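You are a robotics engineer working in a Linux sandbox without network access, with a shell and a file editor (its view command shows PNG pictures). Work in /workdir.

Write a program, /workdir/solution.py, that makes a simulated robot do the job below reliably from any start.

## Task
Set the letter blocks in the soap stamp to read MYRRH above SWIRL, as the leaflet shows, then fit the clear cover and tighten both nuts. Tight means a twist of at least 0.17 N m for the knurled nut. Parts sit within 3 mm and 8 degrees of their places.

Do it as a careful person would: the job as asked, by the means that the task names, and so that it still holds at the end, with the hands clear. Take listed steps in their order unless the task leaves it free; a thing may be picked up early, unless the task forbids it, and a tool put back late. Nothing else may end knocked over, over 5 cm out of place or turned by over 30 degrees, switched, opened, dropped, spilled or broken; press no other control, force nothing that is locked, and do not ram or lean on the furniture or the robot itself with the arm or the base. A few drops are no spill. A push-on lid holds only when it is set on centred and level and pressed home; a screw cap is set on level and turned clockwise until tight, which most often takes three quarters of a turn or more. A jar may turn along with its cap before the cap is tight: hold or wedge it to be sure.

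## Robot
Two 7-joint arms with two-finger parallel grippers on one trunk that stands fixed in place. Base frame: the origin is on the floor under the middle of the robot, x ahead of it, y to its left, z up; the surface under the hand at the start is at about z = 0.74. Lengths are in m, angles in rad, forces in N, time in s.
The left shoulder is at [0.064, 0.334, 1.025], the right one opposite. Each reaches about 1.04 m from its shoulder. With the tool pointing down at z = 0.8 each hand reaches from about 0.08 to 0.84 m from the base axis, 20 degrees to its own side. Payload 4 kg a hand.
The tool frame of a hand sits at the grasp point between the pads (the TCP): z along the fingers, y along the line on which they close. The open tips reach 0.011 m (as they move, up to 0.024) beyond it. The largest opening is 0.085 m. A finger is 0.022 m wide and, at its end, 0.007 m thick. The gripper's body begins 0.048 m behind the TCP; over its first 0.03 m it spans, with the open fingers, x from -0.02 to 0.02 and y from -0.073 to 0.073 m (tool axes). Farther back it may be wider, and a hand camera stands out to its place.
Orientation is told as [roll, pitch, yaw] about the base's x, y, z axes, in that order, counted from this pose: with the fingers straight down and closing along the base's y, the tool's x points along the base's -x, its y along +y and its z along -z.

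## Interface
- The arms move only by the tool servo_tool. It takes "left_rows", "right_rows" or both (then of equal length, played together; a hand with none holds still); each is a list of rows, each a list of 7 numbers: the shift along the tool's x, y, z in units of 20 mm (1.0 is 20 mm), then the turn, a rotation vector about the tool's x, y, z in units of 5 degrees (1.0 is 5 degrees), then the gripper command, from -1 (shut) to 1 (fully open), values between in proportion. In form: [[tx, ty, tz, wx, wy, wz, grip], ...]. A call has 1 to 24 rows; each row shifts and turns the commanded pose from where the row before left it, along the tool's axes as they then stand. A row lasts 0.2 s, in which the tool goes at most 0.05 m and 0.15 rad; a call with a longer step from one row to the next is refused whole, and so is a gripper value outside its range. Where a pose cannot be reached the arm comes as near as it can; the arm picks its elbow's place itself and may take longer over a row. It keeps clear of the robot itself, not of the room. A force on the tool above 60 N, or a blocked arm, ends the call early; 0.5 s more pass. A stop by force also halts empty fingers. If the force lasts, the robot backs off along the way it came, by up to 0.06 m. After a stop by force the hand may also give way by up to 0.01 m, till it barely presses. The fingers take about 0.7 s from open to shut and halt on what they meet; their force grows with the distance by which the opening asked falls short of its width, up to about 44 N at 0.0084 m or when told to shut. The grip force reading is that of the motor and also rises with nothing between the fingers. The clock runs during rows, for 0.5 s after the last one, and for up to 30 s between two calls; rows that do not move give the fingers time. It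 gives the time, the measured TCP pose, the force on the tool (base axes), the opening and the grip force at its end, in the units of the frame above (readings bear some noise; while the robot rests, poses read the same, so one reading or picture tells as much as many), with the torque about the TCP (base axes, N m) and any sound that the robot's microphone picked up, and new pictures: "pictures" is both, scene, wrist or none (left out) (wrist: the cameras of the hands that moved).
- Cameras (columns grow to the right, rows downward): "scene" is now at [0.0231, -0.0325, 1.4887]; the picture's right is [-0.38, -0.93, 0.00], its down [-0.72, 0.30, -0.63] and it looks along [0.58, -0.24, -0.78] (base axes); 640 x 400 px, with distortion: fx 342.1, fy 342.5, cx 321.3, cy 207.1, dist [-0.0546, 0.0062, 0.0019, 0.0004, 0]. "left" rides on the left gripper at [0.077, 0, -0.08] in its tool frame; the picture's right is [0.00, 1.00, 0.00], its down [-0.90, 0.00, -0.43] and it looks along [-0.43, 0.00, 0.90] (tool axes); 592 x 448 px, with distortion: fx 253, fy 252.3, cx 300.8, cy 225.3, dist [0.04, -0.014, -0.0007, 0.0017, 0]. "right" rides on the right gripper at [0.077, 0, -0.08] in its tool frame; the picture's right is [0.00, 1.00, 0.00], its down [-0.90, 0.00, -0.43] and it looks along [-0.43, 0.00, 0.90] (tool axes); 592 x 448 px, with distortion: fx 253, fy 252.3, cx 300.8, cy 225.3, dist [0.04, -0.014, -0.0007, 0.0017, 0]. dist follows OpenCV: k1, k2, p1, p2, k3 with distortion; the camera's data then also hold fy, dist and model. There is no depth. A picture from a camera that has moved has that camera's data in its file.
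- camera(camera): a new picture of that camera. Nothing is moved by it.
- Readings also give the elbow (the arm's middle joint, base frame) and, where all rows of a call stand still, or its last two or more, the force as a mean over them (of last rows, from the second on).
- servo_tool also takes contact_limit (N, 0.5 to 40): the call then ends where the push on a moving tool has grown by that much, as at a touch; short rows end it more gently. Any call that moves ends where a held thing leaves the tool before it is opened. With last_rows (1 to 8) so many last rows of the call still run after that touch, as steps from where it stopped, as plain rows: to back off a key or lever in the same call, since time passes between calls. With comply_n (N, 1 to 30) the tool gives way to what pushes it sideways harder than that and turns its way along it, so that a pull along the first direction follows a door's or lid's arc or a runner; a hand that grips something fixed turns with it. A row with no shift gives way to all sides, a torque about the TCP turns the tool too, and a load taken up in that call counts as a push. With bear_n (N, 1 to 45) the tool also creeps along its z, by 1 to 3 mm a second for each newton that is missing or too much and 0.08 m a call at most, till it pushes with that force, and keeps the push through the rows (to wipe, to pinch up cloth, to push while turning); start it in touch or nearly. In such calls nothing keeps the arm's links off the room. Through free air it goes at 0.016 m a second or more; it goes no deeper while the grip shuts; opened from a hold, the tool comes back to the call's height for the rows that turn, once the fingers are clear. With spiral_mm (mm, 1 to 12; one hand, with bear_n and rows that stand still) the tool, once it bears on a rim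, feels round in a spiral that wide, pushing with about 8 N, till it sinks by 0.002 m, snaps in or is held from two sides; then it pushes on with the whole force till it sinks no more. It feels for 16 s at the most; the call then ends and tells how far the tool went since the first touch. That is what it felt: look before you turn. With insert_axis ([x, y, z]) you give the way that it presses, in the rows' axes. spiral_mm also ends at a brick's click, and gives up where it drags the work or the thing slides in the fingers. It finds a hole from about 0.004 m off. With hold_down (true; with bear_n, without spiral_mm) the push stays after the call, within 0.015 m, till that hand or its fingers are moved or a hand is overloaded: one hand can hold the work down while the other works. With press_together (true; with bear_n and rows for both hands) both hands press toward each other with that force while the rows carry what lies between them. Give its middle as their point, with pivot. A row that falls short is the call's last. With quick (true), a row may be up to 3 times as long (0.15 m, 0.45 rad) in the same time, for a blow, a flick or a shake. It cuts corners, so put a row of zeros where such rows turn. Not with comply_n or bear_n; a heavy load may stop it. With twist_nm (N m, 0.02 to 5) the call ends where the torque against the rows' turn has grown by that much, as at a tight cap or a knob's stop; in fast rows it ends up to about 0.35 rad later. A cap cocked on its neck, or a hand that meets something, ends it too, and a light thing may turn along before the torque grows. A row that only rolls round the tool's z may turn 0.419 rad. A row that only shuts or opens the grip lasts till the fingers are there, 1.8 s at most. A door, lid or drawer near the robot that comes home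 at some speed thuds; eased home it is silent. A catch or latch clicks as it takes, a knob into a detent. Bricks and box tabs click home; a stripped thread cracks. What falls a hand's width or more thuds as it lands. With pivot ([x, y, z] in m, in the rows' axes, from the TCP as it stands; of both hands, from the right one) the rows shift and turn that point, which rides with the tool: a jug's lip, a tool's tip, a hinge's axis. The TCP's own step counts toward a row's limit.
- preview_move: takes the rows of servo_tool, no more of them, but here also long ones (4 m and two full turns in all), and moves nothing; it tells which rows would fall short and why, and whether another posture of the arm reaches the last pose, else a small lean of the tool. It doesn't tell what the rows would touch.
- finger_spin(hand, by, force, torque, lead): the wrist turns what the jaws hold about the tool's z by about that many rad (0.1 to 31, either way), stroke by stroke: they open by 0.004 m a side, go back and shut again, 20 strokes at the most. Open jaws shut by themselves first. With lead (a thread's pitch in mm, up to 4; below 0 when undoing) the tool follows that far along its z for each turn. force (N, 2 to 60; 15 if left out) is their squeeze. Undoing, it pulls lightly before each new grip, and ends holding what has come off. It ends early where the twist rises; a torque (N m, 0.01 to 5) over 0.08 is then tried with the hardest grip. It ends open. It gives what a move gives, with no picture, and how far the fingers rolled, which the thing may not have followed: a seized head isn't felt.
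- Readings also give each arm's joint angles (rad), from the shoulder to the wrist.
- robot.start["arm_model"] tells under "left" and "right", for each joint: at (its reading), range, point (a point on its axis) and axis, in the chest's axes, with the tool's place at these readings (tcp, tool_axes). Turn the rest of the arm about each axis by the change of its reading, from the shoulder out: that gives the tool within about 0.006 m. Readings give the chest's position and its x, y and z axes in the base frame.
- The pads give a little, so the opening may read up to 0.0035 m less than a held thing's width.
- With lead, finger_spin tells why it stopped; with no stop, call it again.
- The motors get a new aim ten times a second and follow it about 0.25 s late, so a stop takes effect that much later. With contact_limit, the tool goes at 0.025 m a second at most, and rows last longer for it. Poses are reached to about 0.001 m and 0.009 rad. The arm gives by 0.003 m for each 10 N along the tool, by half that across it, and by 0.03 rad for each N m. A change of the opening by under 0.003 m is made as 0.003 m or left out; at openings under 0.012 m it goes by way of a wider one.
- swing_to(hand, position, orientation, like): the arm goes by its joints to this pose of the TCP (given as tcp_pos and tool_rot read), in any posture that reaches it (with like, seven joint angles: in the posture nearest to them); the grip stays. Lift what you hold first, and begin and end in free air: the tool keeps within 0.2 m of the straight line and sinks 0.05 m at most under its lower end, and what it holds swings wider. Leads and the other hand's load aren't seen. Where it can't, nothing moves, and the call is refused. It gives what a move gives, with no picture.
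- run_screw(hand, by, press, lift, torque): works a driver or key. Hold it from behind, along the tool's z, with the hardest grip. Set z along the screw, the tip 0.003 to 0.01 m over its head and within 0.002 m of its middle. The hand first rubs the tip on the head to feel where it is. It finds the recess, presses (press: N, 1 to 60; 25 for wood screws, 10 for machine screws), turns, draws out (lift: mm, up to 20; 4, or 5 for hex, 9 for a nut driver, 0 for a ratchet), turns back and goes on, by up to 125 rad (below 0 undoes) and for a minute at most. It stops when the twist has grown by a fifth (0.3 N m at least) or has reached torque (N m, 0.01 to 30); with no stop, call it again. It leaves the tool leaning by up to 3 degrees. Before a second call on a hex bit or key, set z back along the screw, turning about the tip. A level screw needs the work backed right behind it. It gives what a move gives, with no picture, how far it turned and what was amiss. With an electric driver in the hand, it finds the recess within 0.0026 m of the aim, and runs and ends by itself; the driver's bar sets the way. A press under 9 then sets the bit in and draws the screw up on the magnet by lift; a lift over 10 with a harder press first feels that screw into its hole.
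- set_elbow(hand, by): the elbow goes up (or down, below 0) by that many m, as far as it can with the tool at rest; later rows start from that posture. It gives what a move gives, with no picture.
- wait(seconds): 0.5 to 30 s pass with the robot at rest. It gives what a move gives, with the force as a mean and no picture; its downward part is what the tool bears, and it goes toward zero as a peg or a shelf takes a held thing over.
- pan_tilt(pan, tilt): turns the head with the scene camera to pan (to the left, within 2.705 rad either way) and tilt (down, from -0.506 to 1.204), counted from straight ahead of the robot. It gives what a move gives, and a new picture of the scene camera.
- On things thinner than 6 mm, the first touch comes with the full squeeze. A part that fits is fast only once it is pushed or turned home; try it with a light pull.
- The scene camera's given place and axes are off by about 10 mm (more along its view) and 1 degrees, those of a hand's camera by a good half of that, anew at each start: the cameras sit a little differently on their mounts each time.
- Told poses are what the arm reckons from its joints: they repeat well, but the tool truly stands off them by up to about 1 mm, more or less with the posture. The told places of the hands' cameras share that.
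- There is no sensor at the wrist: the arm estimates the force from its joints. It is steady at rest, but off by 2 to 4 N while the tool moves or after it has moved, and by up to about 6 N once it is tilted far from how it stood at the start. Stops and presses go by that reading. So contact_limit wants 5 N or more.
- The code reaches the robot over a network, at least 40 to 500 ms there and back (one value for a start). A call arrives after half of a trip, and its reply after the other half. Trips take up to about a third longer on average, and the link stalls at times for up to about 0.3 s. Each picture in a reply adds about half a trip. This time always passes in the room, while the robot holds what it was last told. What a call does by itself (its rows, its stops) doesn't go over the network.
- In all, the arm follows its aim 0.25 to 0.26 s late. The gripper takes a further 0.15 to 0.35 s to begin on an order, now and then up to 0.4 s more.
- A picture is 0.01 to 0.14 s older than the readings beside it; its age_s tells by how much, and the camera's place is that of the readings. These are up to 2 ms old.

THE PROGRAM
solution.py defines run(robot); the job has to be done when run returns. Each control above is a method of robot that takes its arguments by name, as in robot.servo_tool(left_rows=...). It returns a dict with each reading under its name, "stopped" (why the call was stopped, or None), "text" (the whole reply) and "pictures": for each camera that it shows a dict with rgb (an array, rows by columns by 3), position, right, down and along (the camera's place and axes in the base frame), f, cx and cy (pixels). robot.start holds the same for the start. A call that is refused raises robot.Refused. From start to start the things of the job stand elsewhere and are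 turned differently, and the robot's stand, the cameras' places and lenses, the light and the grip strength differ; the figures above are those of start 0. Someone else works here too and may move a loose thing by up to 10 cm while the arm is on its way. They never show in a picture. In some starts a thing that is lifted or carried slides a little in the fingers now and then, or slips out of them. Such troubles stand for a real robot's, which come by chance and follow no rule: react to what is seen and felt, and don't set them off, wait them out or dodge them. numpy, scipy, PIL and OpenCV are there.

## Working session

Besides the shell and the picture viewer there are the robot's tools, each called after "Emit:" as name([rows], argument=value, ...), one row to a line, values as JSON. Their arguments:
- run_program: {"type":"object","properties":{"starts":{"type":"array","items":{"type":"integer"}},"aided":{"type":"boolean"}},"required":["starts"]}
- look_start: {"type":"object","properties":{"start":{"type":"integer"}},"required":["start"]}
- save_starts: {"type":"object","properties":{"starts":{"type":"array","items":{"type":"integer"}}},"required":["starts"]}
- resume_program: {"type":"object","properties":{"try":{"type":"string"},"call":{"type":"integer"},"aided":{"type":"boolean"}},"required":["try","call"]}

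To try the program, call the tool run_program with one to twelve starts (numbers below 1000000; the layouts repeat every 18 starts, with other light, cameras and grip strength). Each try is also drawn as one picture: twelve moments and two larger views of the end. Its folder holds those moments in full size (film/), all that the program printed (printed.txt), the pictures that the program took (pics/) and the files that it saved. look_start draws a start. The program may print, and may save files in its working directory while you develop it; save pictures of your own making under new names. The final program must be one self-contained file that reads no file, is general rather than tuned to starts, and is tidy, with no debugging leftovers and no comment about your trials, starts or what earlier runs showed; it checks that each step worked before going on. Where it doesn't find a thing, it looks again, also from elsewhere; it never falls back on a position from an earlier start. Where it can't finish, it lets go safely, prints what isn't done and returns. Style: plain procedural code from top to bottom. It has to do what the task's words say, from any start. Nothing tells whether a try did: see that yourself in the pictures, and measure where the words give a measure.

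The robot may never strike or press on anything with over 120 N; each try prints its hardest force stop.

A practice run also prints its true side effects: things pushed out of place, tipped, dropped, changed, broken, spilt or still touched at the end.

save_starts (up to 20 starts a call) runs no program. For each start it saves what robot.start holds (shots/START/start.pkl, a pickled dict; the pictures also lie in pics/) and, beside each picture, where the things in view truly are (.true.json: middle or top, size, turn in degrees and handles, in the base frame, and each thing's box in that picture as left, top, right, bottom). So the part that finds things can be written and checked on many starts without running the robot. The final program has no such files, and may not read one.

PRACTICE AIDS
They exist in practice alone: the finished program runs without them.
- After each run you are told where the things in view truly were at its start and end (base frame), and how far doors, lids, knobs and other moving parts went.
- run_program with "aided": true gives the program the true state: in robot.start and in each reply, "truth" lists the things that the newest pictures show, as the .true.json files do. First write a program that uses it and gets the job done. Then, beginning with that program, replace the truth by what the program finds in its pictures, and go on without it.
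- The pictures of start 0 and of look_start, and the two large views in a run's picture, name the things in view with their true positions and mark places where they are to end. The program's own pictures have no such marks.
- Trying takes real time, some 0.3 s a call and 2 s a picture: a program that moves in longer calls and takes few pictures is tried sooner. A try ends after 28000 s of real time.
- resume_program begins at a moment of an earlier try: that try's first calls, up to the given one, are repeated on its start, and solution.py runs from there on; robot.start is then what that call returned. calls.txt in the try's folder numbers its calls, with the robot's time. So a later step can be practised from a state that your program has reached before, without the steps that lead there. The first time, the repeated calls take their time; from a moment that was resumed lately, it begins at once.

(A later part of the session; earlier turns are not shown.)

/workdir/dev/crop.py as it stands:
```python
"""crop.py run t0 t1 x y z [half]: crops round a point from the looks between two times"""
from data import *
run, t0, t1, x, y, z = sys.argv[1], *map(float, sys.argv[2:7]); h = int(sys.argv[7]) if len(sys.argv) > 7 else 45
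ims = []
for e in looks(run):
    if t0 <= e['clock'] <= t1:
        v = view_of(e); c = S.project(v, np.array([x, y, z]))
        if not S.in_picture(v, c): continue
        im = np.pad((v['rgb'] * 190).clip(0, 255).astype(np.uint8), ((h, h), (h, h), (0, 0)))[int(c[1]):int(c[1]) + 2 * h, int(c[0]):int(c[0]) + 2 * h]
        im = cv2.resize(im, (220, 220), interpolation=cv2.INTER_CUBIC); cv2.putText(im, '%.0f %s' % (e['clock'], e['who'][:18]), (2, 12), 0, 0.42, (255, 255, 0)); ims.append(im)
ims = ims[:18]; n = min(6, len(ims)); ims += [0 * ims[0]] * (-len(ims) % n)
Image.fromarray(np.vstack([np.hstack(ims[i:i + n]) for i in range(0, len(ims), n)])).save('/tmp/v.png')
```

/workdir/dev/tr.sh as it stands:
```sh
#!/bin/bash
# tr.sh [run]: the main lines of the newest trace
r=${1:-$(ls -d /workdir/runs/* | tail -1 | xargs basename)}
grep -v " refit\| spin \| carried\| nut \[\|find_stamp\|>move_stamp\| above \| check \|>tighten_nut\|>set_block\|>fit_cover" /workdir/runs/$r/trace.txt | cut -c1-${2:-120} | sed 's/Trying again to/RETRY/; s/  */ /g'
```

Emit:
run_program(starts=[0,1,2,3,4,5,6,7,8,9])

```text
start 0: the program ran to its end; ended at 1749 s after 723 calls; force stops 0; side effects: none; picture: runs/035_start0/film.png
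truly, at the start (base frame, m): stamp body middle [0.488, -0.262, 0.768], turned -21.0 degrees; letter m block middle [0.68, -0.194, 0.754], turned 168.0 degrees; letter y block middle [0.734, -0.374, 0.754], turned 18.0 degrees; letter r block middle [0.744, -0.455, 0.754], turned 25.0 degrees; letter r block middle [0.702, -0.648, 0.754], turned 122.0 degrees; letter h block middle [0.417, -0.171, 0.754], turned -96.0 degrees; letter s block middle [0.355, -0.43, 0.754], turned -54.0 degrees; letter w block middle [0.708, -0.564, 0.754], turned 44.0 degrees; letter i block middle [0.688, -0.151, 0.754], turned -100.0 degrees; letter r block middle [0.485, -0.545, 0.754], turned -85.0 degrees; letter l block middle [0.722, -0.199, 0.754], turned -143.0 degrees; stamp cover middle [0.618, -0.302, 0.755], turned -91.0 degrees; knurled nut middle [0.737, -0.125, 0.748], turned 18.0 degrees; knurled nut middle [0.476, -0.355, 0.748], turned -34.0 degrees; letter t block middle [0.56, -0.436, 0.759], turned -90.0 degrees; letter u block middle [0.56, -0.482, 0.759], turned -90.0 degrees
truly, at the end (base frame, m): stamp body middle [0.387, -0.236, 0.768], turned -85.0 degrees; letter m block middle [0.372, -0.271, 0.76], turned 94.0 degrees; letter y block middle [0.37, -0.254, 0.76], turned 95.0 degrees; letter r block middle [0.368, -0.221, 0.76], turned 95.0 degrees; letter r block middle [0.404, -0.218, 0.76], turned 95.0 degrees; letter h block middle [0.367, -0.205, 0.76], turned 95.0 degrees; letter s block middle [0.408, -0.268, 0.76], turned 95.0 degrees; letter w block middle [0.407, -0.251, 0.76], turned 95.0 degrees; letter i block middle [0.405, -0.235, 0.76], turned 96.0 degrees; letter r block middle [0.369, -0.238, 0.76], turned 95.0 degrees; letter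 l block middle [0.402, -0.202, 0.76], turned 95.0 degrees; stamp cover middle [0.387, -0.235, 0.79], turned -85.0 degrees; knurled nut middle [0.737, -0.125, 0.748], turned 18.0 degrees; knurled nut middle [0.392, -0.294, 0.797], turned 167.0 degrees; letter t block middle [0.56, -0.436, 0.759], turned -90.0 degrees; letter u block middle [0.56, -0.482, 0.759], turned -90.0 degrees
161 Trying again to set Y in socket 2: the part slipped out of the fingers.
489 Trying again to set R in socket 9: the part slipped out of the fingers.
554 Trying again to set L in socket 10: the part slipped out of the fingers.
613 Trying again to fit the cover: the part slipped out of the fingers.
642 Trying again to fit the cover: the fingers met something on their way down.
673 Trying again to fit the cover: the fingers met something on their way down.
703 Trying again to fit the cover: the fingers met something on their way down.
803 Trying again to tighten nut 1: the part slipped out of the fingers.
1742 Not done, as a part was not found, however often it was looked for. Still to do: tighten nut 1, and the steps after it.

start 1: the program ran to its end; ended at 511 s after 211 calls; force stops 0; side effects: none; picture: runs/035_start1/film.png
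truly, at the start (base frame, m): stamp body middle [0.468, -0.24, 0.768], turned 95.0 degrees; letter m block middle [0.56, -0.121, 0.754], turned 136.0 degrees; letter y block middle [0.685, -0.684, 0.754], turned 77.0 degrees; letter r block middle [0.719, -0.559, 0.754], turned -5.0 degrees; letter r block middle [0.601, -0.336, 0.754], turned -168.0 degrees; letter h block middle [0.73, -0.046, 0.754], turned 128.0 degrees; letter s block middle [0.822, -0.54, 0.754], turned 93.0 degrees; letter w block middle [0.533, -0.379, 0.754], turned 51.0 degrees; letter i block middle [0.759, -0.182, 0.754], turned -97.0 degrees; letter r block middle [0.534, -0.561, 0.754], turned -149.0 degrees; letter l block middle [0.758, -0.117, 0.754], turned 105.0 degrees; stamp cover middle [0.705, -0.277, 0.755], turned -1.0 degrees; knurled nut middle [0.731, -0.402, 0.748], turned -133.0 degrees; knurled nut middle [0.513, -0.61, 0.748], turned -62.0 degrees; letter u block middle [0.61, -0.482, 0.759], turned -90.0 degrees; spacer ring middle [0.541, 0.113, 0.745], turned -90.0 degrees
truly, at the end (base frame, m): stamp body middle [0.469, -0.24, 0.768], turned 95.0 degrees; letter m block middle [0.484, -0.206, 0.76], turned -85.0 degrees; letter y block middle [0.486, -0.223, 0.76], turned -85.0 degrees; letter r block middle [0.719, -0.559, 0.754], turned -5.0 degrees; letter r block middle [0.486, -0.239, 0.76], turned -85.0 degrees; letter h block middle [0.588, -0.295, 0.747], turned 60.0 degrees; letter s block middle [0.822, -0.54, 0.754], turned 93.0 degrees; letter w block middle [0.533, -0.379, 0.754], turned 51.0 degrees; letter i block middle [0.759, -0.182, 0.754], turned -97.0 degrees; letter r block middle [0.488, -0.255, 0.76], turned -85.0 degrees; letter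 l block middle [0.758, -0.117, 0.754], turned 105.0 degrees; stamp cover middle [0.705, -0.277, 0.755], turned -1.0 degrees; knurled nut middle [0.731, -0.402, 0.748], turned -133.0 degrees; knurled nut middle [0.513, -0.61, 0.748], turned -62.0 degrees; spacer ring middle [0.546, 0.17, 0.745], turned -90.0 degrees; letter t block middle [0.61, -0.436, 0.759], turned -90.0 degrees
298 Trying again to set H in socket 5: the part slipped out of the fingers.
506 Not done, as a block was not found. Still to do: set H in socket 5, and the steps after it.

start 2: the program ran to its end; ended at 1142 s after 587 calls; force stops 0; side effects: none; picture: runs/035_start2/film.png
truly, at the start (base frame, m): stamp body middle [0.408, -0.416, 0.768], turned 101.0 degrees; letter m block middle [0.507, -0.272, 0.754], turned 74.0 degrees; letter y block middle [0.54, -0.456, 0.754], turned 168.0 degrees; letter r block middle [0.717, -0.46, 0.754], turned -17.0 degrees; letter r block middle [0.512, -0.593, 0.754], turned 25.0 degrees; letter h block middle [0.708, -0.172, 0.754], turned -88.0 degrees; letter s block middle [0.5, -0.461, 0.754], turned 107.0 degrees; letter w block middle [0.776, -0.658, 0.754], turned 142.0 degrees; letter i block middle [0.718, -0.416, 0.754], turned -19.0 degrees; letter r block middle [0.438, -0.255, 0.754], turned 39.0 degrees; letter l block middle [0.541, -0.374, 0.754], turned -9.0 degrees; stamp cover middle [0.633, -0.381, 0.755], turned 91.0 degrees; knurled nut middle [0.492, -0.333, 0.748], turned 4.0 degrees; knurled nut middle [0.407, -0.65, 0.748], turned -88.0 degrees; spacer ring middle [0.491, 0.013, 0.745], turned -90.0 degrees; spacer ring middle [0.496, 0.07, 0.745], turned -90.0 degrees
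truly, at the end (base frame, m): stamp body middle [0.414, -0.418, 0.768], turned 108.0 degrees; letter m block middle [0.425, -0.321, 0.754], turned -90.0 degrees; letter y block middle [0.426, -0.397, 0.76], turned -76.0 degrees; letter r block middle [0.717, -0.46, 0.754], turned -17.0 degrees; letter r block middle [0.436, -0.428, 0.76], turned -72.0 degrees; letter h block middle [0.441, -0.444, 0.76], turned -72.0 degrees; letter s block middle [0.5, -0.461, 0.754], turned 107.0 degrees; letter w block middle [0.776, -0.658, 0.754], turned 142.0 degrees; letter i block middle [0.718, -0.416, 0.754], turned -19.0 degrees; letter r block middle [0.431, -0.413, 0.76], turned -73.0 degrees; letter l block middle [0.541, -0.374, 0.754], turned -9.0 degrees; stamp cover middle [0.633, -0.381, 0.755], turned 91.0 degrees; knurled nut middle [0.492, -0.333, 0.748], turned 4.0 degrees; knurled nut middle [0.407, -0.65, 0.748], turned -88.0 degrees; dish slat middle [0.508, 0.42, 0.744], turned -88.0 degrees; letter t block middle [0.56, -0.536, 0.759], turned -90.0 degrees
142 Trying again to set Y in socket 2: the part slipped out of the fingers.
195 Trying again to set R in socket 3: the part slipped out of the fingers.
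342 Trying again to set H in socket 5: the part slipped out of the fingers.
1137 Not done, as a part was not found, however often it was looked for. Still to do: set H in socket 5, and the steps after it.

start 3: the program ran to its end; ended at 604 s after 261 calls; force stops 0; side effects: none; picture: runs/035_start3/film.png
truly, at the start (base frame, m): stamp body middle [0.478, -0.341, 0.768], turned 89.0 degrees; letter m block middle [0.711, -0.241, 0.754], turned 90.0 degrees; letter y block middle [0.677, -0.639, 0.754], turned 177.0 degrees; letter r block middle [0.45, -0.615, 0.754], turned 135.0 degrees; letter r block middle [0.711, -0.487, 0.754], turned 169.0 degrees; letter h block middle [0.467, -0.233, 0.754], turned 122.0 degrees; letter s block middle [0.736, -0.632, 0.754], turned 83.0 degrees; letter w block middle [0.427, -0.449, 0.754], turned 57.0 degrees; letter i block middle [0.698, -0.087, 0.754], turned 127.0 degrees; letter r block middle [0.386, -0.454, 0.754], turned -163.0 degrees; letter l block middle [0.372, -0.146, 0.754], turned 140.0 degrees; stamp cover middle [0.646, -0.36, 0.755], turned -88.0 degrees; knurled nut middle [0.408, -0.091, 0.748], turned 178.0 degrees; knurled nut middle [0.796, -0.586, 0.748], turned -83.0 degrees; letter n block middle [0.56, -0.168, 0.759], turned -90.0 degrees; letter o block middle [0.56, -0.214, 0.759], turned -90.0 degrees
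truly, at the end (base frame, m): stamp body middle [0.478, -0.34, 0.768], turned 89.0 degrees; letter m block middle [0.496, -0.308, 0.76], turned -91.0 degrees; letter y block middle [0.496, -0.324, 0.76], turned -92.0 degrees; letter r block middle [0.495, -0.357, 0.76], turned -91.0 degrees; letter r block middle [0.711, -0.487, 0.754], turned 169.0 degrees; letter h block middle [0.495, -0.373, 0.76], turned -90.0 degrees; letter s block middle [0.388, -0.344, 0.749], turned -150.0 degrees; letter w block middle [0.427, -0.449, 0.754], turned 57.0 degrees; letter i block middle [0.698, -0.087, 0.754], turned 127.0 degrees; letter r block middle [0.495, -0.34, 0.76], turned -91.0 degrees; letter l block middle [0.372, -0.146, 0.754], turned 140.0 degrees; stamp cover middle [0.646, -0.36, 0.755], turned -88.0 degrees; knurled nut middle [0.408, -0.091, 0.748], turned 178.0 degrees; knurled nut middle [0.796, -0.586, 0.748], turned -83.0 degrees; letter t block middle [0.56, -0.486, 0.759], turned -90.0 degrees; dowelled rail middle [0.578, 0.27, 0.799], turned -90.0 degrees
208 Trying again to set R in socket 4: the part slipped out of the fingers.
390 Trying again to set S in socket 6: the part slipped out of the fingers.
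435 Trying again to set S in socket 6: the hand did not get to the part.
462 Trying again to set S in socket 6: the hand did not get to the part.
490 Trying again to set S in socket 6: the hand did not get to the part.
517 Trying again to set S in socket 6: the hand did not get to the part.
545 Trying again to set S in socket 6: the hand did not get to the part.
573 Trying again to set S in socket 6: the hand did not get to the part.
601 Trying again to set S in socket 6: the hand did not get to the part.
601 Not done, as it could not set S in socket 6. Still to do: set S in socket 6, and the steps after it.

start 4: the program ran to its end; ended at 672 s after 344 calls; force stops 0; side effects: none; picture: runs/035_start4/film.png
truly, at the start (base frame, m): stamp body middle [0.538, -0.408, 0.768], turned -90.0 degrees; letter m block middle [0.421, -0.211, 0.754], turned -12.0 degrees; letter y block middle [0.456, -0.539, 0.754], turned -124.0 degrees; letter r block middle [0.405, -0.727, 0.754], turned -15.0 degrees; letter r block middle [0.454, -0.432, 0.754], turned -84.0 degrees; letter h block middle [0.697, -0.243, 0.754], turned -39.0 degrees; letter s block middle [0.532, -0.719, 0.749], turned -57.0 degrees; letter w block middle [0.672, -0.638, 0.754], turned -43.0 degrees; letter i block middle [0.471, -0.111, 0.754], turned -46.0 degrees; letter r block middle [0.724, -0.668, 0.754], turned -72.0 degrees; letter l block middle [0.431, -0.322, 0.754], turned -95.0 degrees; stamp cover middle [0.646, -0.403, 0.755], turned -92.0 degrees; knurled nut middle [0.634, -0.054, 0.748], turned -70.0 degrees; knurled nut middle [0.689, -0.709, 0.748], turned -101.0 degrees; spacer ring middle [0.491, 0.013, 0.745], turned -90.0 degrees; spacer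 ring middle [0.496, 0.07, 0.745], turned -90.0 degrees
truly, at the end (base frame, m): stamp body middle [0.538, -0.408, 0.768], turned -90.0 degrees; letter m block middle [0.556, -0.374, 0.76], turned -90.0 degrees; letter y block middle [0.556, -0.392, 0.76], turned -90.0 degrees; letter r block middle [0.405, -0.727, 0.754], turned -15.0 degrees; letter r block middle [0.556, -0.408, 0.76], turned -89.0 degrees; letter h block middle [0.697, -0.243, 0.754], turned -39.0 degrees; letter s block middle [0.385, -0.54, 0.754], turned 180.0 degrees; letter i block middle [0.471, -0.111, 0.754], turned -46.0 degrees; letter r block middle [0.724, -0.668, 0.754], turned -72.0 degrees; letter l block middle [0.431, -0.322, 0.754], turned -95.0 degrees; stamp cover middle [0.646, -0.403, 0.755], turned -92.0 degrees; knurled nut middle [0.634, -0.054, 0.748], turned -70.0 degrees; dish slat middle [0.508, 0.42, 0.744], turned -88.0 degrees; letter t block middle [0.551, -0.532, 0.759], turned -93.0 degrees; dowelled rail middle [0.578, 0.22, 0.799], turned -90.0 degrees; letter u block middle [0.548, -0.578, 0.759], turned -93.0 degrees
314 Trying again to set R in socket 3: the part slipped out of the fingers.
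666 Not done, as a block was not found. Still to do: set R in socket 3, and the steps after it.

start 5: the program ran to its end; ended at 1632 s after 848 calls; force stops 0; side effects: none; picture: runs/035_start5/film.png
truly, at the start (base frame, m): stamp body middle [0.617, -0.432, 0.768], turned -21.0 degrees; letter m block middle [0.5, -0.124, 0.754], turned 118.0 degrees; letter y block middle [0.478, -0.67, 0.754], turned 57.0 degrees; letter r block middle [0.782, -0.545, 0.754], turned -7.0 degrees; letter r block middle [0.751, -0.375, 0.754], turned -14.0 degrees; letter h block middle [0.726, -0.268, 0.754], turned -163.0 degrees; letter s block middle [0.565, -0.749, 0.754], turned 135.0 degrees; letter w block middle [0.703, -0.754, 0.754], turned 6.0 degrees; letter i block middle [0.768, -0.284, 0.754], turned 131.0 degrees; letter r block middle [0.445, -0.362, 0.754], turned -34.0 degrees; letter l block middle [0.609, -0.041, 0.754], turned 79.0 degrees; stamp cover middle [0.426, -0.221, 0.755], turned -25.0 degrees; knurled nut middle [0.555, -0.035, 0.748], turned -34.0 degrees; knurled nut middle [0.451, -0.552, 0.748], turned -102.0 degrees; letter t block middle [0.61, -0.536, 0.759], turned -90.0 degrees; letter u block middle [0.61, -0.582, 0.759], turned -90.0 degrees
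truly, at the end (base frame, m): stamp body middle [0.58, -0.428, 0.768], turned -27.0 degrees; letter m block middle [0.601, -0.459, 0.76], turned 153.0 degrees; letter r block middle [0.573, -0.405, 0.76], turned 153.0 degrees; letter r block middle [0.572, -0.444, 0.76], turned 153.0 degrees; letter h block middle [0.542, -0.429, 0.76], turned 153.0 degrees; letter r block middle [0.557, -0.437, 0.76], turned 153.0 degrees; letter l block middle [0.559, -0.397, 0.76], turned 153.0 degrees; stamp cover middle [0.579, -0.427, 0.79], turned -27.0 degrees; knurled nut middle [0.555, -0.035, 0.748], turned -34.0 degrees; knurled nut middle [0.451, -0.552, 0.748], turned -102.0 degrees; dish slat middle [0.558, 0.42, 0.744], turned -87.0 degrees; letter t block middle [0.61, -0.537, 0.759], turned -90.0 degrees; dowelled rail middle [0.628, 0.22, 0.799], turned -90.0 degrees; dish slat middle [0.615, 0.416, 0.744], turned -91.0 degrees; letter o block middle [0.61, -0.264, 0.759], turned -90.0 degrees; letter u block middle [0.611, -0.583, 0.759], turned -90.0 degrees
242 Trying again to set S in socket 6: the part slipped out of the fingers.
266 Trying again to set S in socket 6: the part slipped out of the fingers.
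382 Trying again to set W in socket 7: the part slipped out of the fingers.
623 Trying again to set R in socket 9: the part slipped out of the fingers.
723 Trying again to fit the cover: the part slipped out of the fingers.
737 Trying again to fit the cover: the block Y does not sit in its socket.
1626 Not done, as a part was not found, however often it was looked for. Still to do: set Y in socket 2, and the steps after it.

start 6: the program ran to its end; ended at 837 s after 409 calls; force stops 0; side effects: none; picture: runs/035_start6/film.png
truly, at the start (base frame, m): stamp body middle [0.538, -0.25, 0.768], turned -90.0 degrees; letter m block middle [0.615, -0.192, 0.754], turned -177.0 degrees; letter y block middle [0.721, -0.508, 0.754], turned -131.0 degrees; letter r block middle [0.451, -0.439, 0.754], turned 168.0 degrees; letter r block middle [0.619, -0.235, 0.754], turned 140.0 degrees; letter h block middle [0.716, -0.085, 0.754], turned -1.0 degrees; letter s block middle [0.491, -0.469, 0.754], turned -119.0 degrees; letter w block middle [0.615, -0.3, 0.754], turned -110.0 degrees; letter i block middle [0.425, 0.047, 0.754], turned -3.0 degrees; letter r block middle [0.667, -0.513, 0.754], turned -144.0 degrees; letter l block middle [0.48, -0.086, 0.754], turned -37.0 degrees; stamp cover middle [0.686, -0.301, 0.755], turned -90.0 degrees; knurled nut middle [0.436, -0.281, 0.748], turned -172.0 degrees; knurled nut middle [0.392, -0.3, 0.748], turned 86.0 degrees; letter n block middle [0.56, -0.068, 0.759], turned -90.0 degrees; letter o block middle [0.56, -0.114, 0.759], turned -90.0 degrees
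truly, at the end (base frame, m): stamp body middle [0.537, -0.25, 0.768], turned -90.0 degrees; letter m block middle [0.555, -0.217, 0.76], turned -90.0 degrees; letter y block middle [0.555, -0.234, 0.76], turned -91.0 degrees; letter r block middle [0.555, -0.267, 0.76], turned -90.0 degrees; letter r block middle [0.555, -0.25, 0.76], turned -90.0 degrees; letter h block middle [0.556, -0.284, 0.76], turned -91.0 degrees; letter s block middle [0.519, -0.218, 0.76], turned -91.0 degrees; letter w block middle [0.519, -0.234, 0.76], turned -91.0 degrees; letter i block middle [0.52, -0.251, 0.76], turned -91.0 degrees; letter r block middle [0.52, -0.267, 0.76], turned -91.0 degrees; letter l block middle [0.51, -0.283, 0.774], turned -89.0 degrees; stamp cover middle [0.686, -0.301, 0.755], turned -90.0 degrees; knurled nut middle [0.436, -0.281, 0.748], turned -172.0 degrees; knurled nut middle [0.392, -0.3, 0.748], turned 86.0 degrees; spacer ring middle [0.496, 0.22, 0.745], turned -90.0 degrees; letter u block middle [0.56, -0.432, 0.759], turned -90.0 degrees
200 Trying again to set R in socket 4: the part slipped out of the fingers.
254 Trying again to set R in socket 4: the fingers did not close on the part as they should.
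521 Trying again to set L in socket 10: the part slipped out of the fingers.
550 Trying again to set L in socket 10: the part slipped out of the fingers.
582 Trying again to set L in socket 10: the part slipped out of the fingers.
830 Not done, as a block was not found. Still to do: set L in socket 10, and the steps after it.

start 7: the program ran to its end; ended at 1914 s after 869 calls; force stops 0; side effects: none; picture: runs/035_start7/film.png
truly, at the start (base frame, m): stamp body middle [0.538, -0.41, 0.768], turned -93.0 degrees; letter m block middle [0.412, -0.401, 0.754], turned 171.0 degrees; letter y block middle [0.364, -0.527, 0.754], turned 115.0 degrees; letter r block middle [0.684, -0.531, 0.754], turned 165.0 degrees; letter r block middle [0.621, -0.726, 0.754], turned 71.0 degrees; letter h block middle [0.541, -0.064, 0.754], turned -36.0 degrees; letter s block middle [0.447, -0.364, 0.754], turned -31.0 degrees; letter w block middle [0.618, -0.482, 0.754], turned 144.0 degrees; letter i block middle [0.407, -0.36, 0.754], turned 49.0 degrees; letter r block middle [0.627, -0.372, 0.754], turned -164.0 degrees; letter l block middle [0.477, -0.242, 0.754], turned -172.0 degrees; stamp cover middle [0.703, -0.296, 0.755], turned 76.0 degrees; knurled nut middle [0.792, -0.148, 0.748], turned 61.0 degrees; knurled nut middle [0.353, -0.589, 0.748], turned -28.0 degrees; letter u block middle [0.56, -0.582, 0.759], turned -90.0 degrees; spacer ring middle [0.491, 0.013, 0.745], turned -90.0 degrees
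truly, at the end (base frame, m): stamp body middle [0.385, -0.22, 0.768], turned 90.0 degrees; letter m block middle [0.367, -0.253, 0.76], turned 89.0 degrees; letter y block middle [0.367, -0.237, 0.76], turned 90.0 degrees; letter r block middle [0.367, -0.204, 0.76], turned 90.0 degrees; letter r block middle [0.403, -0.203, 0.76], turned 90.0 degrees; letter h block middle [0.367, -0.187, 0.76], turned 91.0 degrees; letter s block middle [0.404, -0.253, 0.76], turned 91.0 degrees; letter w block middle [0.404, -0.236, 0.76], turned 91.0 degrees; letter i block middle [0.403, -0.219, 0.76], turned 91.0 degrees; letter r block middle [0.368, -0.22, 0.76], turned 90.0 degrees; letter l block middle [0.403, -0.186, 0.76], turned 90.0 degrees; stamp cover middle [0.386, -0.219, 0.79], turned -90.0 degrees; knurled nut middle [0.398, -0.288, 0.791], turned -48.0 degrees; knurled nut middle [0.385, -0.162, 0.791], turned -114.0 degrees; dish slat middle [0.508, 0.42, 0.744], turned -88.0 degrees; dowelled rail middle [0.578, 0.22, 0.799], turned -90.0 degrees
191 Trying again to set R in socket 4: the part slipped out of the fingers.
353 Trying again to set S in socket 6: the part slipped out of the fingers.
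583 Trying again to set L in socket 10: the part slipped out of the fingers.
704 Trying again to fit the cover: the part slipped out of the fingers.
789 Trying again to tighten nut 1: the part slipped out of the fingers.
1086 Trying again to tighten nut 2: the part slipped out of the fingers.
1157 Trying again to tighten nut 2: the fingers did not close on the part as they should.
1185 Trying again to tighten nut 2: the part slipped out of the fingers.
1910 Not done, as a part was not found, however often it was looked for. Still to do: tighten nut 2, and the steps after it.

start 8: the program ran to its end; ended at 1821 s after 664 calls; force stops 0; side effects: none; picture: runs/035_start8/film.png
truly, at the start (base frame, m): stamp body middle [0.599, -0.263, 0.768], turned -95.0 degrees; letter m block middle [0.752, -0.098, 0.754], turned 63.0 degrees; letter y block middle [0.413, -0.401, 0.754], turned -148.0 degrees; letter r block middle [0.751, -0.469, 0.754], turned -76.0 degrees; letter r block middle [0.518, -0.375, 0.754], turned -79.0 degrees; letter h block middle [0.739, -0.422, 0.754], turned -157.0 degrees; letter s block middle [0.482, -0.503, 0.754], turned -69.0 degrees; letter w block middle [0.439, -0.551, 0.754], turned 148.0 degrees; letter i block middle [0.78, -0.273, 0.754], turned -31.0 degrees; letter r block middle [0.719, -0.523, 0.754], turned 36.0 degrees; letter l block middle [0.499, -0.007, 0.754], turned 5.0 degrees; stamp cover middle [0.706, -0.268, 0.755], turned -98.0 degrees; knurled nut middle [0.778, -0.224, 0.748], turned -108.0 degrees; knurled nut middle [0.492, -0.248, 0.748], turned -33.0 degrees; letter u block middle [0.61, -0.432, 0.759], turned -90.0 degrees; letter holder middle [0.638, -0.455, 0.748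], turned -90.0 degrees
truly, at the end (base frame, m): stamp body middle [0.385, -0.22, 0.768], turned 90.0 degrees; letter m block middle [0.367, -0.253, 0.76], turned 90.0 degrees; letter y block middle [0.367, -0.237, 0.76], turned 90.0 degrees; letter r block middle [0.367, -0.204, 0.76], turned 90.0 degrees; letter r block middle [0.367, -0.22, 0.76], turned 90.0 degrees; letter h block middle [0.367, -0.187, 0.76], turned 90.0 degrees; letter s block middle [0.403, -0.253, 0.76], turned 90.0 degrees; letter w block middle [0.403, -0.237, 0.76], turned 90.0 degrees; letter i block middle [0.403, -0.221, 0.76], turned 90.0 degrees; letter r block middle [0.403, -0.204, 0.76], turned 90.0 degrees; letter l block middle [0.403, -0.188, 0.76], turned 90.0 degrees; stamp cover middle [0.386, -0.22, 0.79], turned 90.0 degrees; knurled nut middle [0.385, -0.278, 0.791], turned 167.0 degrees; knurled nut middle [0.385, -0.162, 0.791], turned -23.0 degrees; spacer ring middle [0.546, 0.22, 0.745], turned -90.0 degrees; letter u block middle [0.61, -0.432, 0.759], turned -90.0 degrees
154 Trying again to set Y in socket 2: the part slipped out of the fingers.
342 Trying again to set R in socket 3: the part slipped out of the fingers.
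398 Trying again to set R in socket 4: the part slipped out of the fingers.
815 Trying again to set R in socket 9: the part slipped out of the fingers.
961 Trying again to tighten nut 1: the part slipped out of the fingers.
1308 Trying again to tighten nut 2: the part slipped out of the fingers.
1813 Done: the stamp reads MYRRH above SWIRL, the cover is on and both nuts are tight.

start 9: the program ran to its end; ended at 984 s after 563 calls; force stops 0; side effects: none; picture: runs/035_start9/film.png
truly, at the start (base frame, m): stamp body middle [0.368, -0.115, 0.768], turned -113.0 degrees; letter m block middle [0.6, -0.272, 0.754], turned 94.0 degrees; letter y block middle [0.566, -0.627, 0.754], turned 127.0 degrees; letter r block middle [0.65, -0.197, 0.754], turned 169.0 degrees; letter r block middle [0.545, -0.185, 0.754], turned 163.0 degrees; letter h block middle [0.427, 0.026, 0.754], turned 77.0 degrees; letter s block middle [0.554, -0.312, 0.754], turned -68.0 degrees; letter w block middle [0.707, -0.521, 0.754], turned 127.0 degrees; letter i block middle [0.673, -0.277, 0.754], turned -32.0 degrees; letter r block middle [0.389, -0.583, 0.754], turned 105.0 degrees; letter l block middle [0.477, -0.061, 0.754], turned -67.0 degrees; stamp cover middle [0.391, -0.411, 0.755], turned -105.0 degrees; knurled nut middle [0.587, -0.221, 0.748], turned 117.0 degrees; knurled nut middle [0.469, -0.22, 0.748], turned -69.0 degrees; letter o block middle [0.56, -0.114, 0.759], turned -90.0 degrees; letter n block middle [0.56, -0.068, 0.759], turned -90.0 degrees
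truly, at the end (base frame, m): stamp body middle [0.368, -0.116, 0.768], turned -113.0 degrees; letter m block middle [0.397, -0.093, 0.76], turned -114.0 degrees; letter y block middle [0.39, -0.108, 0.76], turned -114.0 degrees; letter r block middle [0.378, -0.138, 0.76], turned -114.0 degrees; letter r block middle [0.384, -0.123, 0.76], turned -113.0 degrees; letter h block middle [0.371, -0.153, 0.76], turned -114.0 degrees; letter s block middle [0.364, -0.079, 0.76], turned -114.0 degrees; letter w block middle [0.357, -0.094, 0.76], turned -114.0 degrees; letter i block middle [0.673, -0.277, 0.754], turned -32.0 degrees; letter r block middle [0.389, -0.583, 0.754], turned 105.0 degrees; letter l block middle [0.477, -0.061, 0.754], turned -67.0 degrees; stamp cover middle [0.391, -0.411, 0.755], turned -105.0 degrees; knurled nut middle [0.587, -0.221, 0.748], turned 117.0 degrees; knurled nut middle [0.469, -0.22, 0.748], turned -69.0 degrees; spacer ring middle [0.496, 0.22, 0.745], turned -90.0 degrees; letter u block middle [0.56, -0.432, 0.759], turned -90.0 degrees
102 Trying again to set M in socket 1: the part slipped out of the fingers.
122 Trying again to set M in socket 1: the fingers did not close on the part as they should.
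283 Trying again to set S in socket 6: the part slipped out of the fingers.
347 Trying again to set W in socket 7: the part slipped out of the fingers.
979 Not done, as a part was not found, however often it was looked for. Still to do: set W in socket 7, and the steps after it.
```

```bash
cd /workdir; grep -h "ELBOW\|STOPPED" runs/035_*/trace.txt | grep -v "held thing left" | cut -c1-170 | head -40; echo; for k in 1 3 4; do echo "== $k"; dev/tr.sh 035_start$k 135 | awk '/FORCED|RETRY/ {n=NR} {a[NR]=$0} END {for (i=1;i<=NR;i++) if (a[i] ~ /RETRY/) last=i; s=0; for (i=1;i<=NR;i++) if (a[i] ~ /FORCED|held thing left/) s=i; for (i=s;i<=NR && i<s+24;i++) print a[i]}'; done
```

```text
  254.5 ELBOW [0.3012, -0.413, 1.3599] glide carry [0.4761, -0.2771, 0.8274]
  267.6 ELBOW [0.295, -0.413, 1.364] glide rise [0.4773, -0.277, 0.8358]
  269.3 ELBOW [0.2848, -0.4142, 1.37] glide set_block [0.4776, -0.2774, 0.8517]
  270.7 ELBOW [0.286, -0.414, 1.3701] set_opening take [0.4774, -0.2772, 0.8512]
  335.5 ELBOW [0.3062, -0.4722, 1.3351] glide carry [0.4456, -0.266, 0.833]
  340.2 ELBOW [0.321, -0.4681, 1.3252] glide lower_home [0.4457, -0.2655, 0.809]
  342.9 ELBOW [0.333, -0.4651, 1.3149] glide lower_home [0.4461, -0.2655, 0.7895]
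  346.5 ELBOW [0.333, -0.4651, 1.3149] set_opening release [0.4461, -0.2655, 0.7895]
  348.1 ELBOW [0.3029, -0.471, 1.338] glide rise [0.4456, -0.2656, 0.8362]
  349.9 ELBOW [0.293, -0.4718, 1.3449] glide set_block [0.446, -0.2656, 0.8527]
  351.2 ELBOW [0.2941, -0.472, 1.345] set_opening take [0.4458, -0.2656, 0.8524]
  412.8 ELBOW [0.3129, -0.4401, 1.342] glide carry [0.5092, -0.5263, 0.8029]
  483.6 ELBOW [0.2998, -0.4159, 1.3601] glide carry [0.4581, -0.529, 0.8024]
  488.9 ELBOW [0.2999, -0.4169, 1.3591] set_opening let_go [0.4583, -0.529, 0.8024]
  490.5 ELBOW [0.2809, -0.406, 1.3751] glide rise [0.4581, -0.5286, 0.8361]
   94.3 ELBOW [0.2739, -0.416, 1.3771] glide carry [0.441, -0.3455, 0.8108]
   99.8 ELBOW [0.235, -0.4891, 1.373] glide carry [0.4199, -0.3845, 0.8325]
  102.8 ELBOW [0.254, -0.49, 1.3629] glide lower_home [0.4199, -0.3839, 0.8084]
  104.6 ELBOW [0.2691, -0.494, 1.351] glide lower_home [0.4203, -0.385, 0.7892]
  107.7 ELBOW [0.2691, -0.494, 1.351] set_opening release [0.4202, -0.385, 0.7892]
  108.9 ELBOW [0.232, -0.4911, 1.3741] glide rise [0.4202, -0.3852, 0.8361]
  110.3 ELBOW [0.2198, -0.489, 1.3802] glide set_block [0.4202, -0.3847, 0.852]
  111.3 ELBOW [0.221, -0.489, 1.3801] set_opening take [0.4203, -0.3847, 0.8518]
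  277.0 ELBOW [0.242, -0.4281, 1.391] glide carry [0.4268, -0.4177, 0.8274]
  282.4 ELBOW [0.257, -0.4311, 1.3831] glide lower_home [0.4257, -0.4174, 0.8089]
  284.1 ELBOW [0.273, -0.433, 1.3731] glide lower_home [0.4263, -0.4176, 0.7892]
  287.3 ELBOW [0.273, -0.433, 1.3731] set_opening release [0.4263, -0.4176, 0.7892]
  288.7 ELBOW [0.2349, -0.4269, 1.3952] glide rise [0.4258, -0.4174, 0.8357]
  290.1 ELBOW [0.223, -0.424, 1.401] glide set_block [0.4261, -0.4172, 0.8515]
  291.1 ELBOW [0.223, -0.424, 1.401] set_opening take [0.4261, -0.4172, 0.8516]
  106.6 ELBOW [0.3111, -0.4221, 1.3501] glide carry [0.4962, -0.3111, 0.8113]
  110.1 ELBOW [0.3121, -0.4219, 1.3491] glide lower_home [0.4964, -0.3114, 0.8091]
  116.1 ELBOW [0.2949, -0.4221, 1.3611] glide rise [0.4966, -0.3114, 0.836]
  117.6 ELBOW [0.286, -0.422, 1.3679] glide set_block [0.4961, -0.3112, 0.8517]
  118.7 ELBOW [0.286, -0.422, 1.3679] set_opening take [0.4961, -0.3109, 0.8516]
  138.7 ELBOW [0.32, -0.434, 1.339] glide carry [0.517, -0.5272, 0.8026]
  350.6 ELBOW [0.277, -0.4581, 1.3619] glide carry [0.4812, -0.5734, 0.8021]
  356.3 ELBOW [0.278, -0.4511, 1.364] glide carry [0.481, -0.56, 0.8018]
  357.6 ELBOW [0.2869, -0.4601, 1.355] glide put_down [0.4816, -0.56, 0.7839]
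  360.6 ELBOW [0.2869, -0.4601, 1.355] set_opening release [0.4816, -0.5599, 0.7839]

== 1
 293.2 FORCED DROP block [ 0.49 -0.277 0.838] rel [33. 18. 67.]
 297.9 RETRY set H in socket 5: the part slipped out of the fingers.
 305.4 >raise_up block face [ 0.5315 -0.3006 0.749 ] 65 s0.98
 308.2 >take block face [ 0.5318 -0.3015 0.749 ] 65 s0.98 turn 1.57 lean 0.00 room 0.012
 319.1 >put_down block
 341.4 >raise_up block face [ 0.5859 -0.2998 0.749 ] -118 s0.97
 343.6 >take block face [ 0.5859 -0.2999 0.749 ] -118 s0.97 turn 0.00 lean 0.87 room 0.015
 355.1 >search ('gather', array([ 0.586, -0.3 , 0.749]))
 365.3 >raise_up block face [ 0.5856 -0.3003 0.749 ] -119 s0.97
 367.3 >take block top [ 0.5861 -0.2994 0.748 ] -31 s0.93 turn 4.71 lean 0.87 room 0.015
 378.4 >search ('gather', array([ 0.586, -0.299, 0.748]))
 388.6 >raise_up block face [ 0.5856 -0.3 0.749 ] -119 s0.97
 390.6 >take block top [ 0.5866 -0.2991 0.748 ] -32 s0.93 turn 4.71 lean 0.87 room 0.015
 401.6 >search ('gather', array([ 0.587, -0.299, 0.748]))
 411.9 >raise_up block face [ 0.5858 -0.3 0.749 ] -118 s0.97
 414.0 >take block face [ 0.5857 -0.3002 0.749 ] -118 s0.97 turn 0.00 lean 0.87 room 0.015
 425.0 >search ('gather', array([ 0.586, -0.3 , 0.749]))
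 435.2 >raise_up block face [ 0.5858 -0.3004 0.749 ] -118 s0.97
 437.3 >take block face [ 0.5858 -0.3004 0.749 ] -118 s0.94 turn 0.00 lean 0.87 room 0.015
 448.5 >search ('gather', array([ 0.586, -0.3 , 0.749]))
 458.7 >raise_up block top [ 0.5866 -0.2989 0.748 ] 147 s0.92
 460.9 >take block face [ 0.586 -0.3001 0.749 ] -118 s0.97 turn 0.00 lean 0.87 room 0.015
 472.0 >search ('gather', array([ 0.586, -0.3 , 0.749]))
 482.4 >raise_up block face [ 0.5858 -0.3002 0.749 ] -118 s0.97
== 3
 385.9 FORCED DROP block [ 0.395 -0.369 0.809] rel [ 27. -79. 38.]
 390.0 RETRY set S in socket 6: the part slipped out of the fingers.
 397.2 >raise_up block face [ 0.3847 -0.3467 0.749 ] 142 s0.95
 403.2 >take block face [ 0.3846 -0.3464 0.749 ] 141 s0.96 turn 1.57 lean 0.00 room 0.022
 413.3 >put_down block
 424.9 >raise_up block face [ 0.3851 -0.3395 0.749 ] 120 s0.95
 426.8 >take block face [ 0.3852 -0.3394 0.749 ] 120 s0.95 turn 0.00 lean 0.87 room 0.034
 434.6 swing refused: it found no way there; nothing moved
 434.6 RETRY set S in socket 6: the hand did not get to the part.
 447.7 >raise_up block face [ 0.3851 -0.3392 0.749 ] 120 s0.92
 454.1 >take block face [ 0.385 -0.3392 0.749 ] 119 s0.96 turn 0.00 lean 0.87 room 0.033
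 462.1 swing refused: it found no way there; nothing moved
 462.1 RETRY set S in socket 6: the hand did not get to the part.
 475.1 >raise_up block face [ 0.3849 -0.3393 0.749 ] 122 s0.91
 481.6 >take block face [ 0.3848 -0.3394 0.749 ] 120 s0.96 turn 0.00 lean 0.87 room 0.034
 489.5 swing refused: it found no way there; nothing moved
 489.5 RETRY set S in socket 6: the hand did not get to the part.
 502.7 >raise_up block face [ 0.3854 -0.3389 0.749 ] 118 s0.91
 509.3 >take block face [ 0.3851 -0.3393 0.749 ] 119 s0.96 turn 0.00 lean 0.87 room 0.035
 517.3 swing refused: it found no way there; nothing moved
 517.3 RETRY set S in socket 6: the hand did not get to the part.
 530.3 >raise_up block face [ 0.3845 -0.3397 0.749 ] 122 s0.92
 536.8 >take block face [ 0.3851 -0.3394 0.749 ] 120 s0.96 turn 0.00 lean 0.87 room 0.035
 544.9 swing refused: it found no way there; nothing moved
== 4
 310.0 FORCED DROP block [ 0.556 -0.411 0.832] rel [-0. 18. 61.]
 314.4 RETRY set R in socket 3: the part slipped out of the fingers.
 322.2 >search ('gather', array([ 0.556, -0.412, 0.862]))
 361.7 >raise_up block top [ 0.754 -0.2752 0.748 ] 169 s0.73
 364.3 >raise_up block face [ 0.7498 -0.224 0.749 ] 100 s0.73
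 366.7 >search ('gather', array([ 0.556, -0.412, 0.862]))
 458.6 >raise_up block top [ 0.9345 -0.005 0.748 ] -98 s0.75
 465.8 >search ('gather', array([ 0.556, -0.412, 0.862]))
 560.7 >raise_up block top [ 0.9327 -0.0043 0.748 ] -99 s0.75
 567.9 >search ('gather', array([ 0.556, -0.412, 0.862]))
 590.4 >raise_up block face [ 0.7418 -0.2901 0.749 ] 85 s0.75
 593.1 >search ('gather', array([ 0.556, -0.412, 0.862]))
 615.2 >raise_up block face [ 0.742 -0.2897 0.749 ] 85 s0.73
 617.9 >search ('gather', array([ 0.556, -0.412, 0.862]))
 638.9 >raise_up block face [ 0.7424 -0.2894 0.749 ] 84 s0.71
 641.5 >search ('gather', array([ 0.556, -0.412, 0.862]))
 663.7 >raise_up block face [ 0.7417 -0.2894 0.749 ] 85 s0.73
 666.5 Not done, as a block was not found. Still to do: set R in socket 3, and the steps after it.
```

```bash
cd /workdir; grep -B3 "held thing left" runs/0[23]*/trace.txt | grep -v " nut \[\|refit" | cut -c6-215 | sed 's/the commanded pose is now the measured one//; s/trace.txt//' | grep -A1 ">take\|>put_down\|carried" | grep -B1 "held thing" | grep -v "^--" | cut -c1-150; grep -h ELBOW runs/035*/trace.txt | sed 's/[][,]//g' | sort -k4,4g | head -5
```

```text
027_start4/-  327.5 >take block W upright [ 0.6712 -0.6395  0.7685] -43 s0.90 turn 3.14 lean 0.00 room 0.028
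027_start4/:  337.9 STOPPED stopped in row 10 (right hand): the held thing left the tool;  [0.6513, -0.5305, 0.8143]
032_start13/-  369.8 >take block R upright [ 0.7208 -0.457   0.7685] -66 s0.94 turn 3.14 lean 0.00 room 0.017
032_start13/:  380.7 STOPPED stopped in row 13 (right hand): the held thing left the tool;  [0.6329, -0.5715, 0.8008]
032_start17/-  383.1 >take cover  upright [ 0.6912 -0.2981  0.746 ] -112 s0.93 turn 0.00 lean 0.00 room 0.052
032_start17/:  394.3 STOPPED stopped in row 6 (right hand): the held thing left the tool;  [0.6263, -0.3087, 0.8232]
032_start17/-  453.4 >take nut  upright [ 0.3571 -0.1365  0.756 ] 0 s0.99 turn 4.19 lean 0.00 room 0.014
032_start17/:  470.1 STOPPED stopped in row 6 (right hand): the held thing left the tool;  [0.4458, -0.3334, 0.8177]
033_start17/-  478.9 >take nut  upright [ 0.395  -0.1341  0.756 ] 0 s0.99 turn 4.19 lean 0.00 room 0.018
033_start17/:  489.6 STOPPED stopped in row 17 (right hand): the held thing left the tool;  [0.4495, -0.2411, 0.7944]
035_start0/-  469.3 >take block R upright [ 0.7017 -0.6484  0.7685] 121 s0.94 turn 0.00 lean 0.00 room 0.064
035_start0/:  483.6 STOPPED stopped in row 23 (right hand): the held thing left the tool;  [0.4581, -0.529, 0.8024]
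035_start0/-  594.8 >take cover  upright [ 0.6184 -0.3032  0.746 ] -90 s0.88 turn 0.00 lean 0.00 room 0.021
035_start0/:  610.1 STOPPED stopped in row 8 (right hand): the held thing left the tool;  [0.5742, -0.3403, 0.8533]
035_start5/-  260.6 >put_down block
035_start5/:  260.6 STOPPED stopped in row 22 (right hand): the held thing left the tool;  [0.4867, -0.4267, 0.789]
035_start5/-  378.8 >put_down block
035_start5/:  378.8 STOPPED stopped in row 12 (right hand): the held thing left the tool;  [0.593, -0.6526, 0.8273]
035_start6/-  507.8 >take block L upright [ 0.4755 -0.0879  0.7685] -38 s0.93 turn 0.00 lean 0.00 room 0.039
035_start6/:  518.1 STOPPED stopped in row 13 (right hand): the held thing left the tool;  [0.4711, -0.2286, 0.8018]
035_start6/-  532.7 >take block L upright [ 0.4723 -0.1883  0.7685] -63 s0.94 turn 3.14 lean 0.00 room 0.003
035_start6/:  547.5 STOPPED stopped in row 7 (right hand): the held thing left the tool;  [0.472, -0.2587, 0.8019]
035_start7/-  566.2 >take block L upright [ 0.4793 -0.2435  0.7685] -172 s0.91 turn 3.14 lean 0.00 room 0.051
035_start7/:  579.8 STOPPED stopped in row 15 (right hand): the held thing left the tool;  [0.4699, -0.3847, 0.8021]
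035_start8/-  329.8 >take block R upright [ 0.5176 -0.3752  0.7685] -78 s0.90 turn 0.00 lean 0.00 room 0.032
035_start8/:  340.0 STOPPED stopped in row 7 (right hand): the held thing left the tool;  [0.5156, -0.3148, 0.8092]
  418.3 ELBOW 0.233 -0.6439 1.2452 glide put_down 0.4454 -0.4391 0.7754
  421.9 ELBOW 0.233 -0.6439 1.2452 set_opening release 0.4454 -0.4391 0.7754
  414.2 ELBOW 0.2241 -0.638 1.261 glide carry 0.4449 -0.439 0.7997
  283.2 ELBOW 0.2421 -0.6331 1.253 glide put_down 0.445 -0.4177 0.7768
  286.7 ELBOW 0.2411 -0.6327 1.2529 set_opening release 0.445 -0.4176 0.7767
```

```bash
cd /workdir/dev; python3 crop.py 035_start1 340 402 0.586 -0.3 0.75 50
```

```text
(no output)
```

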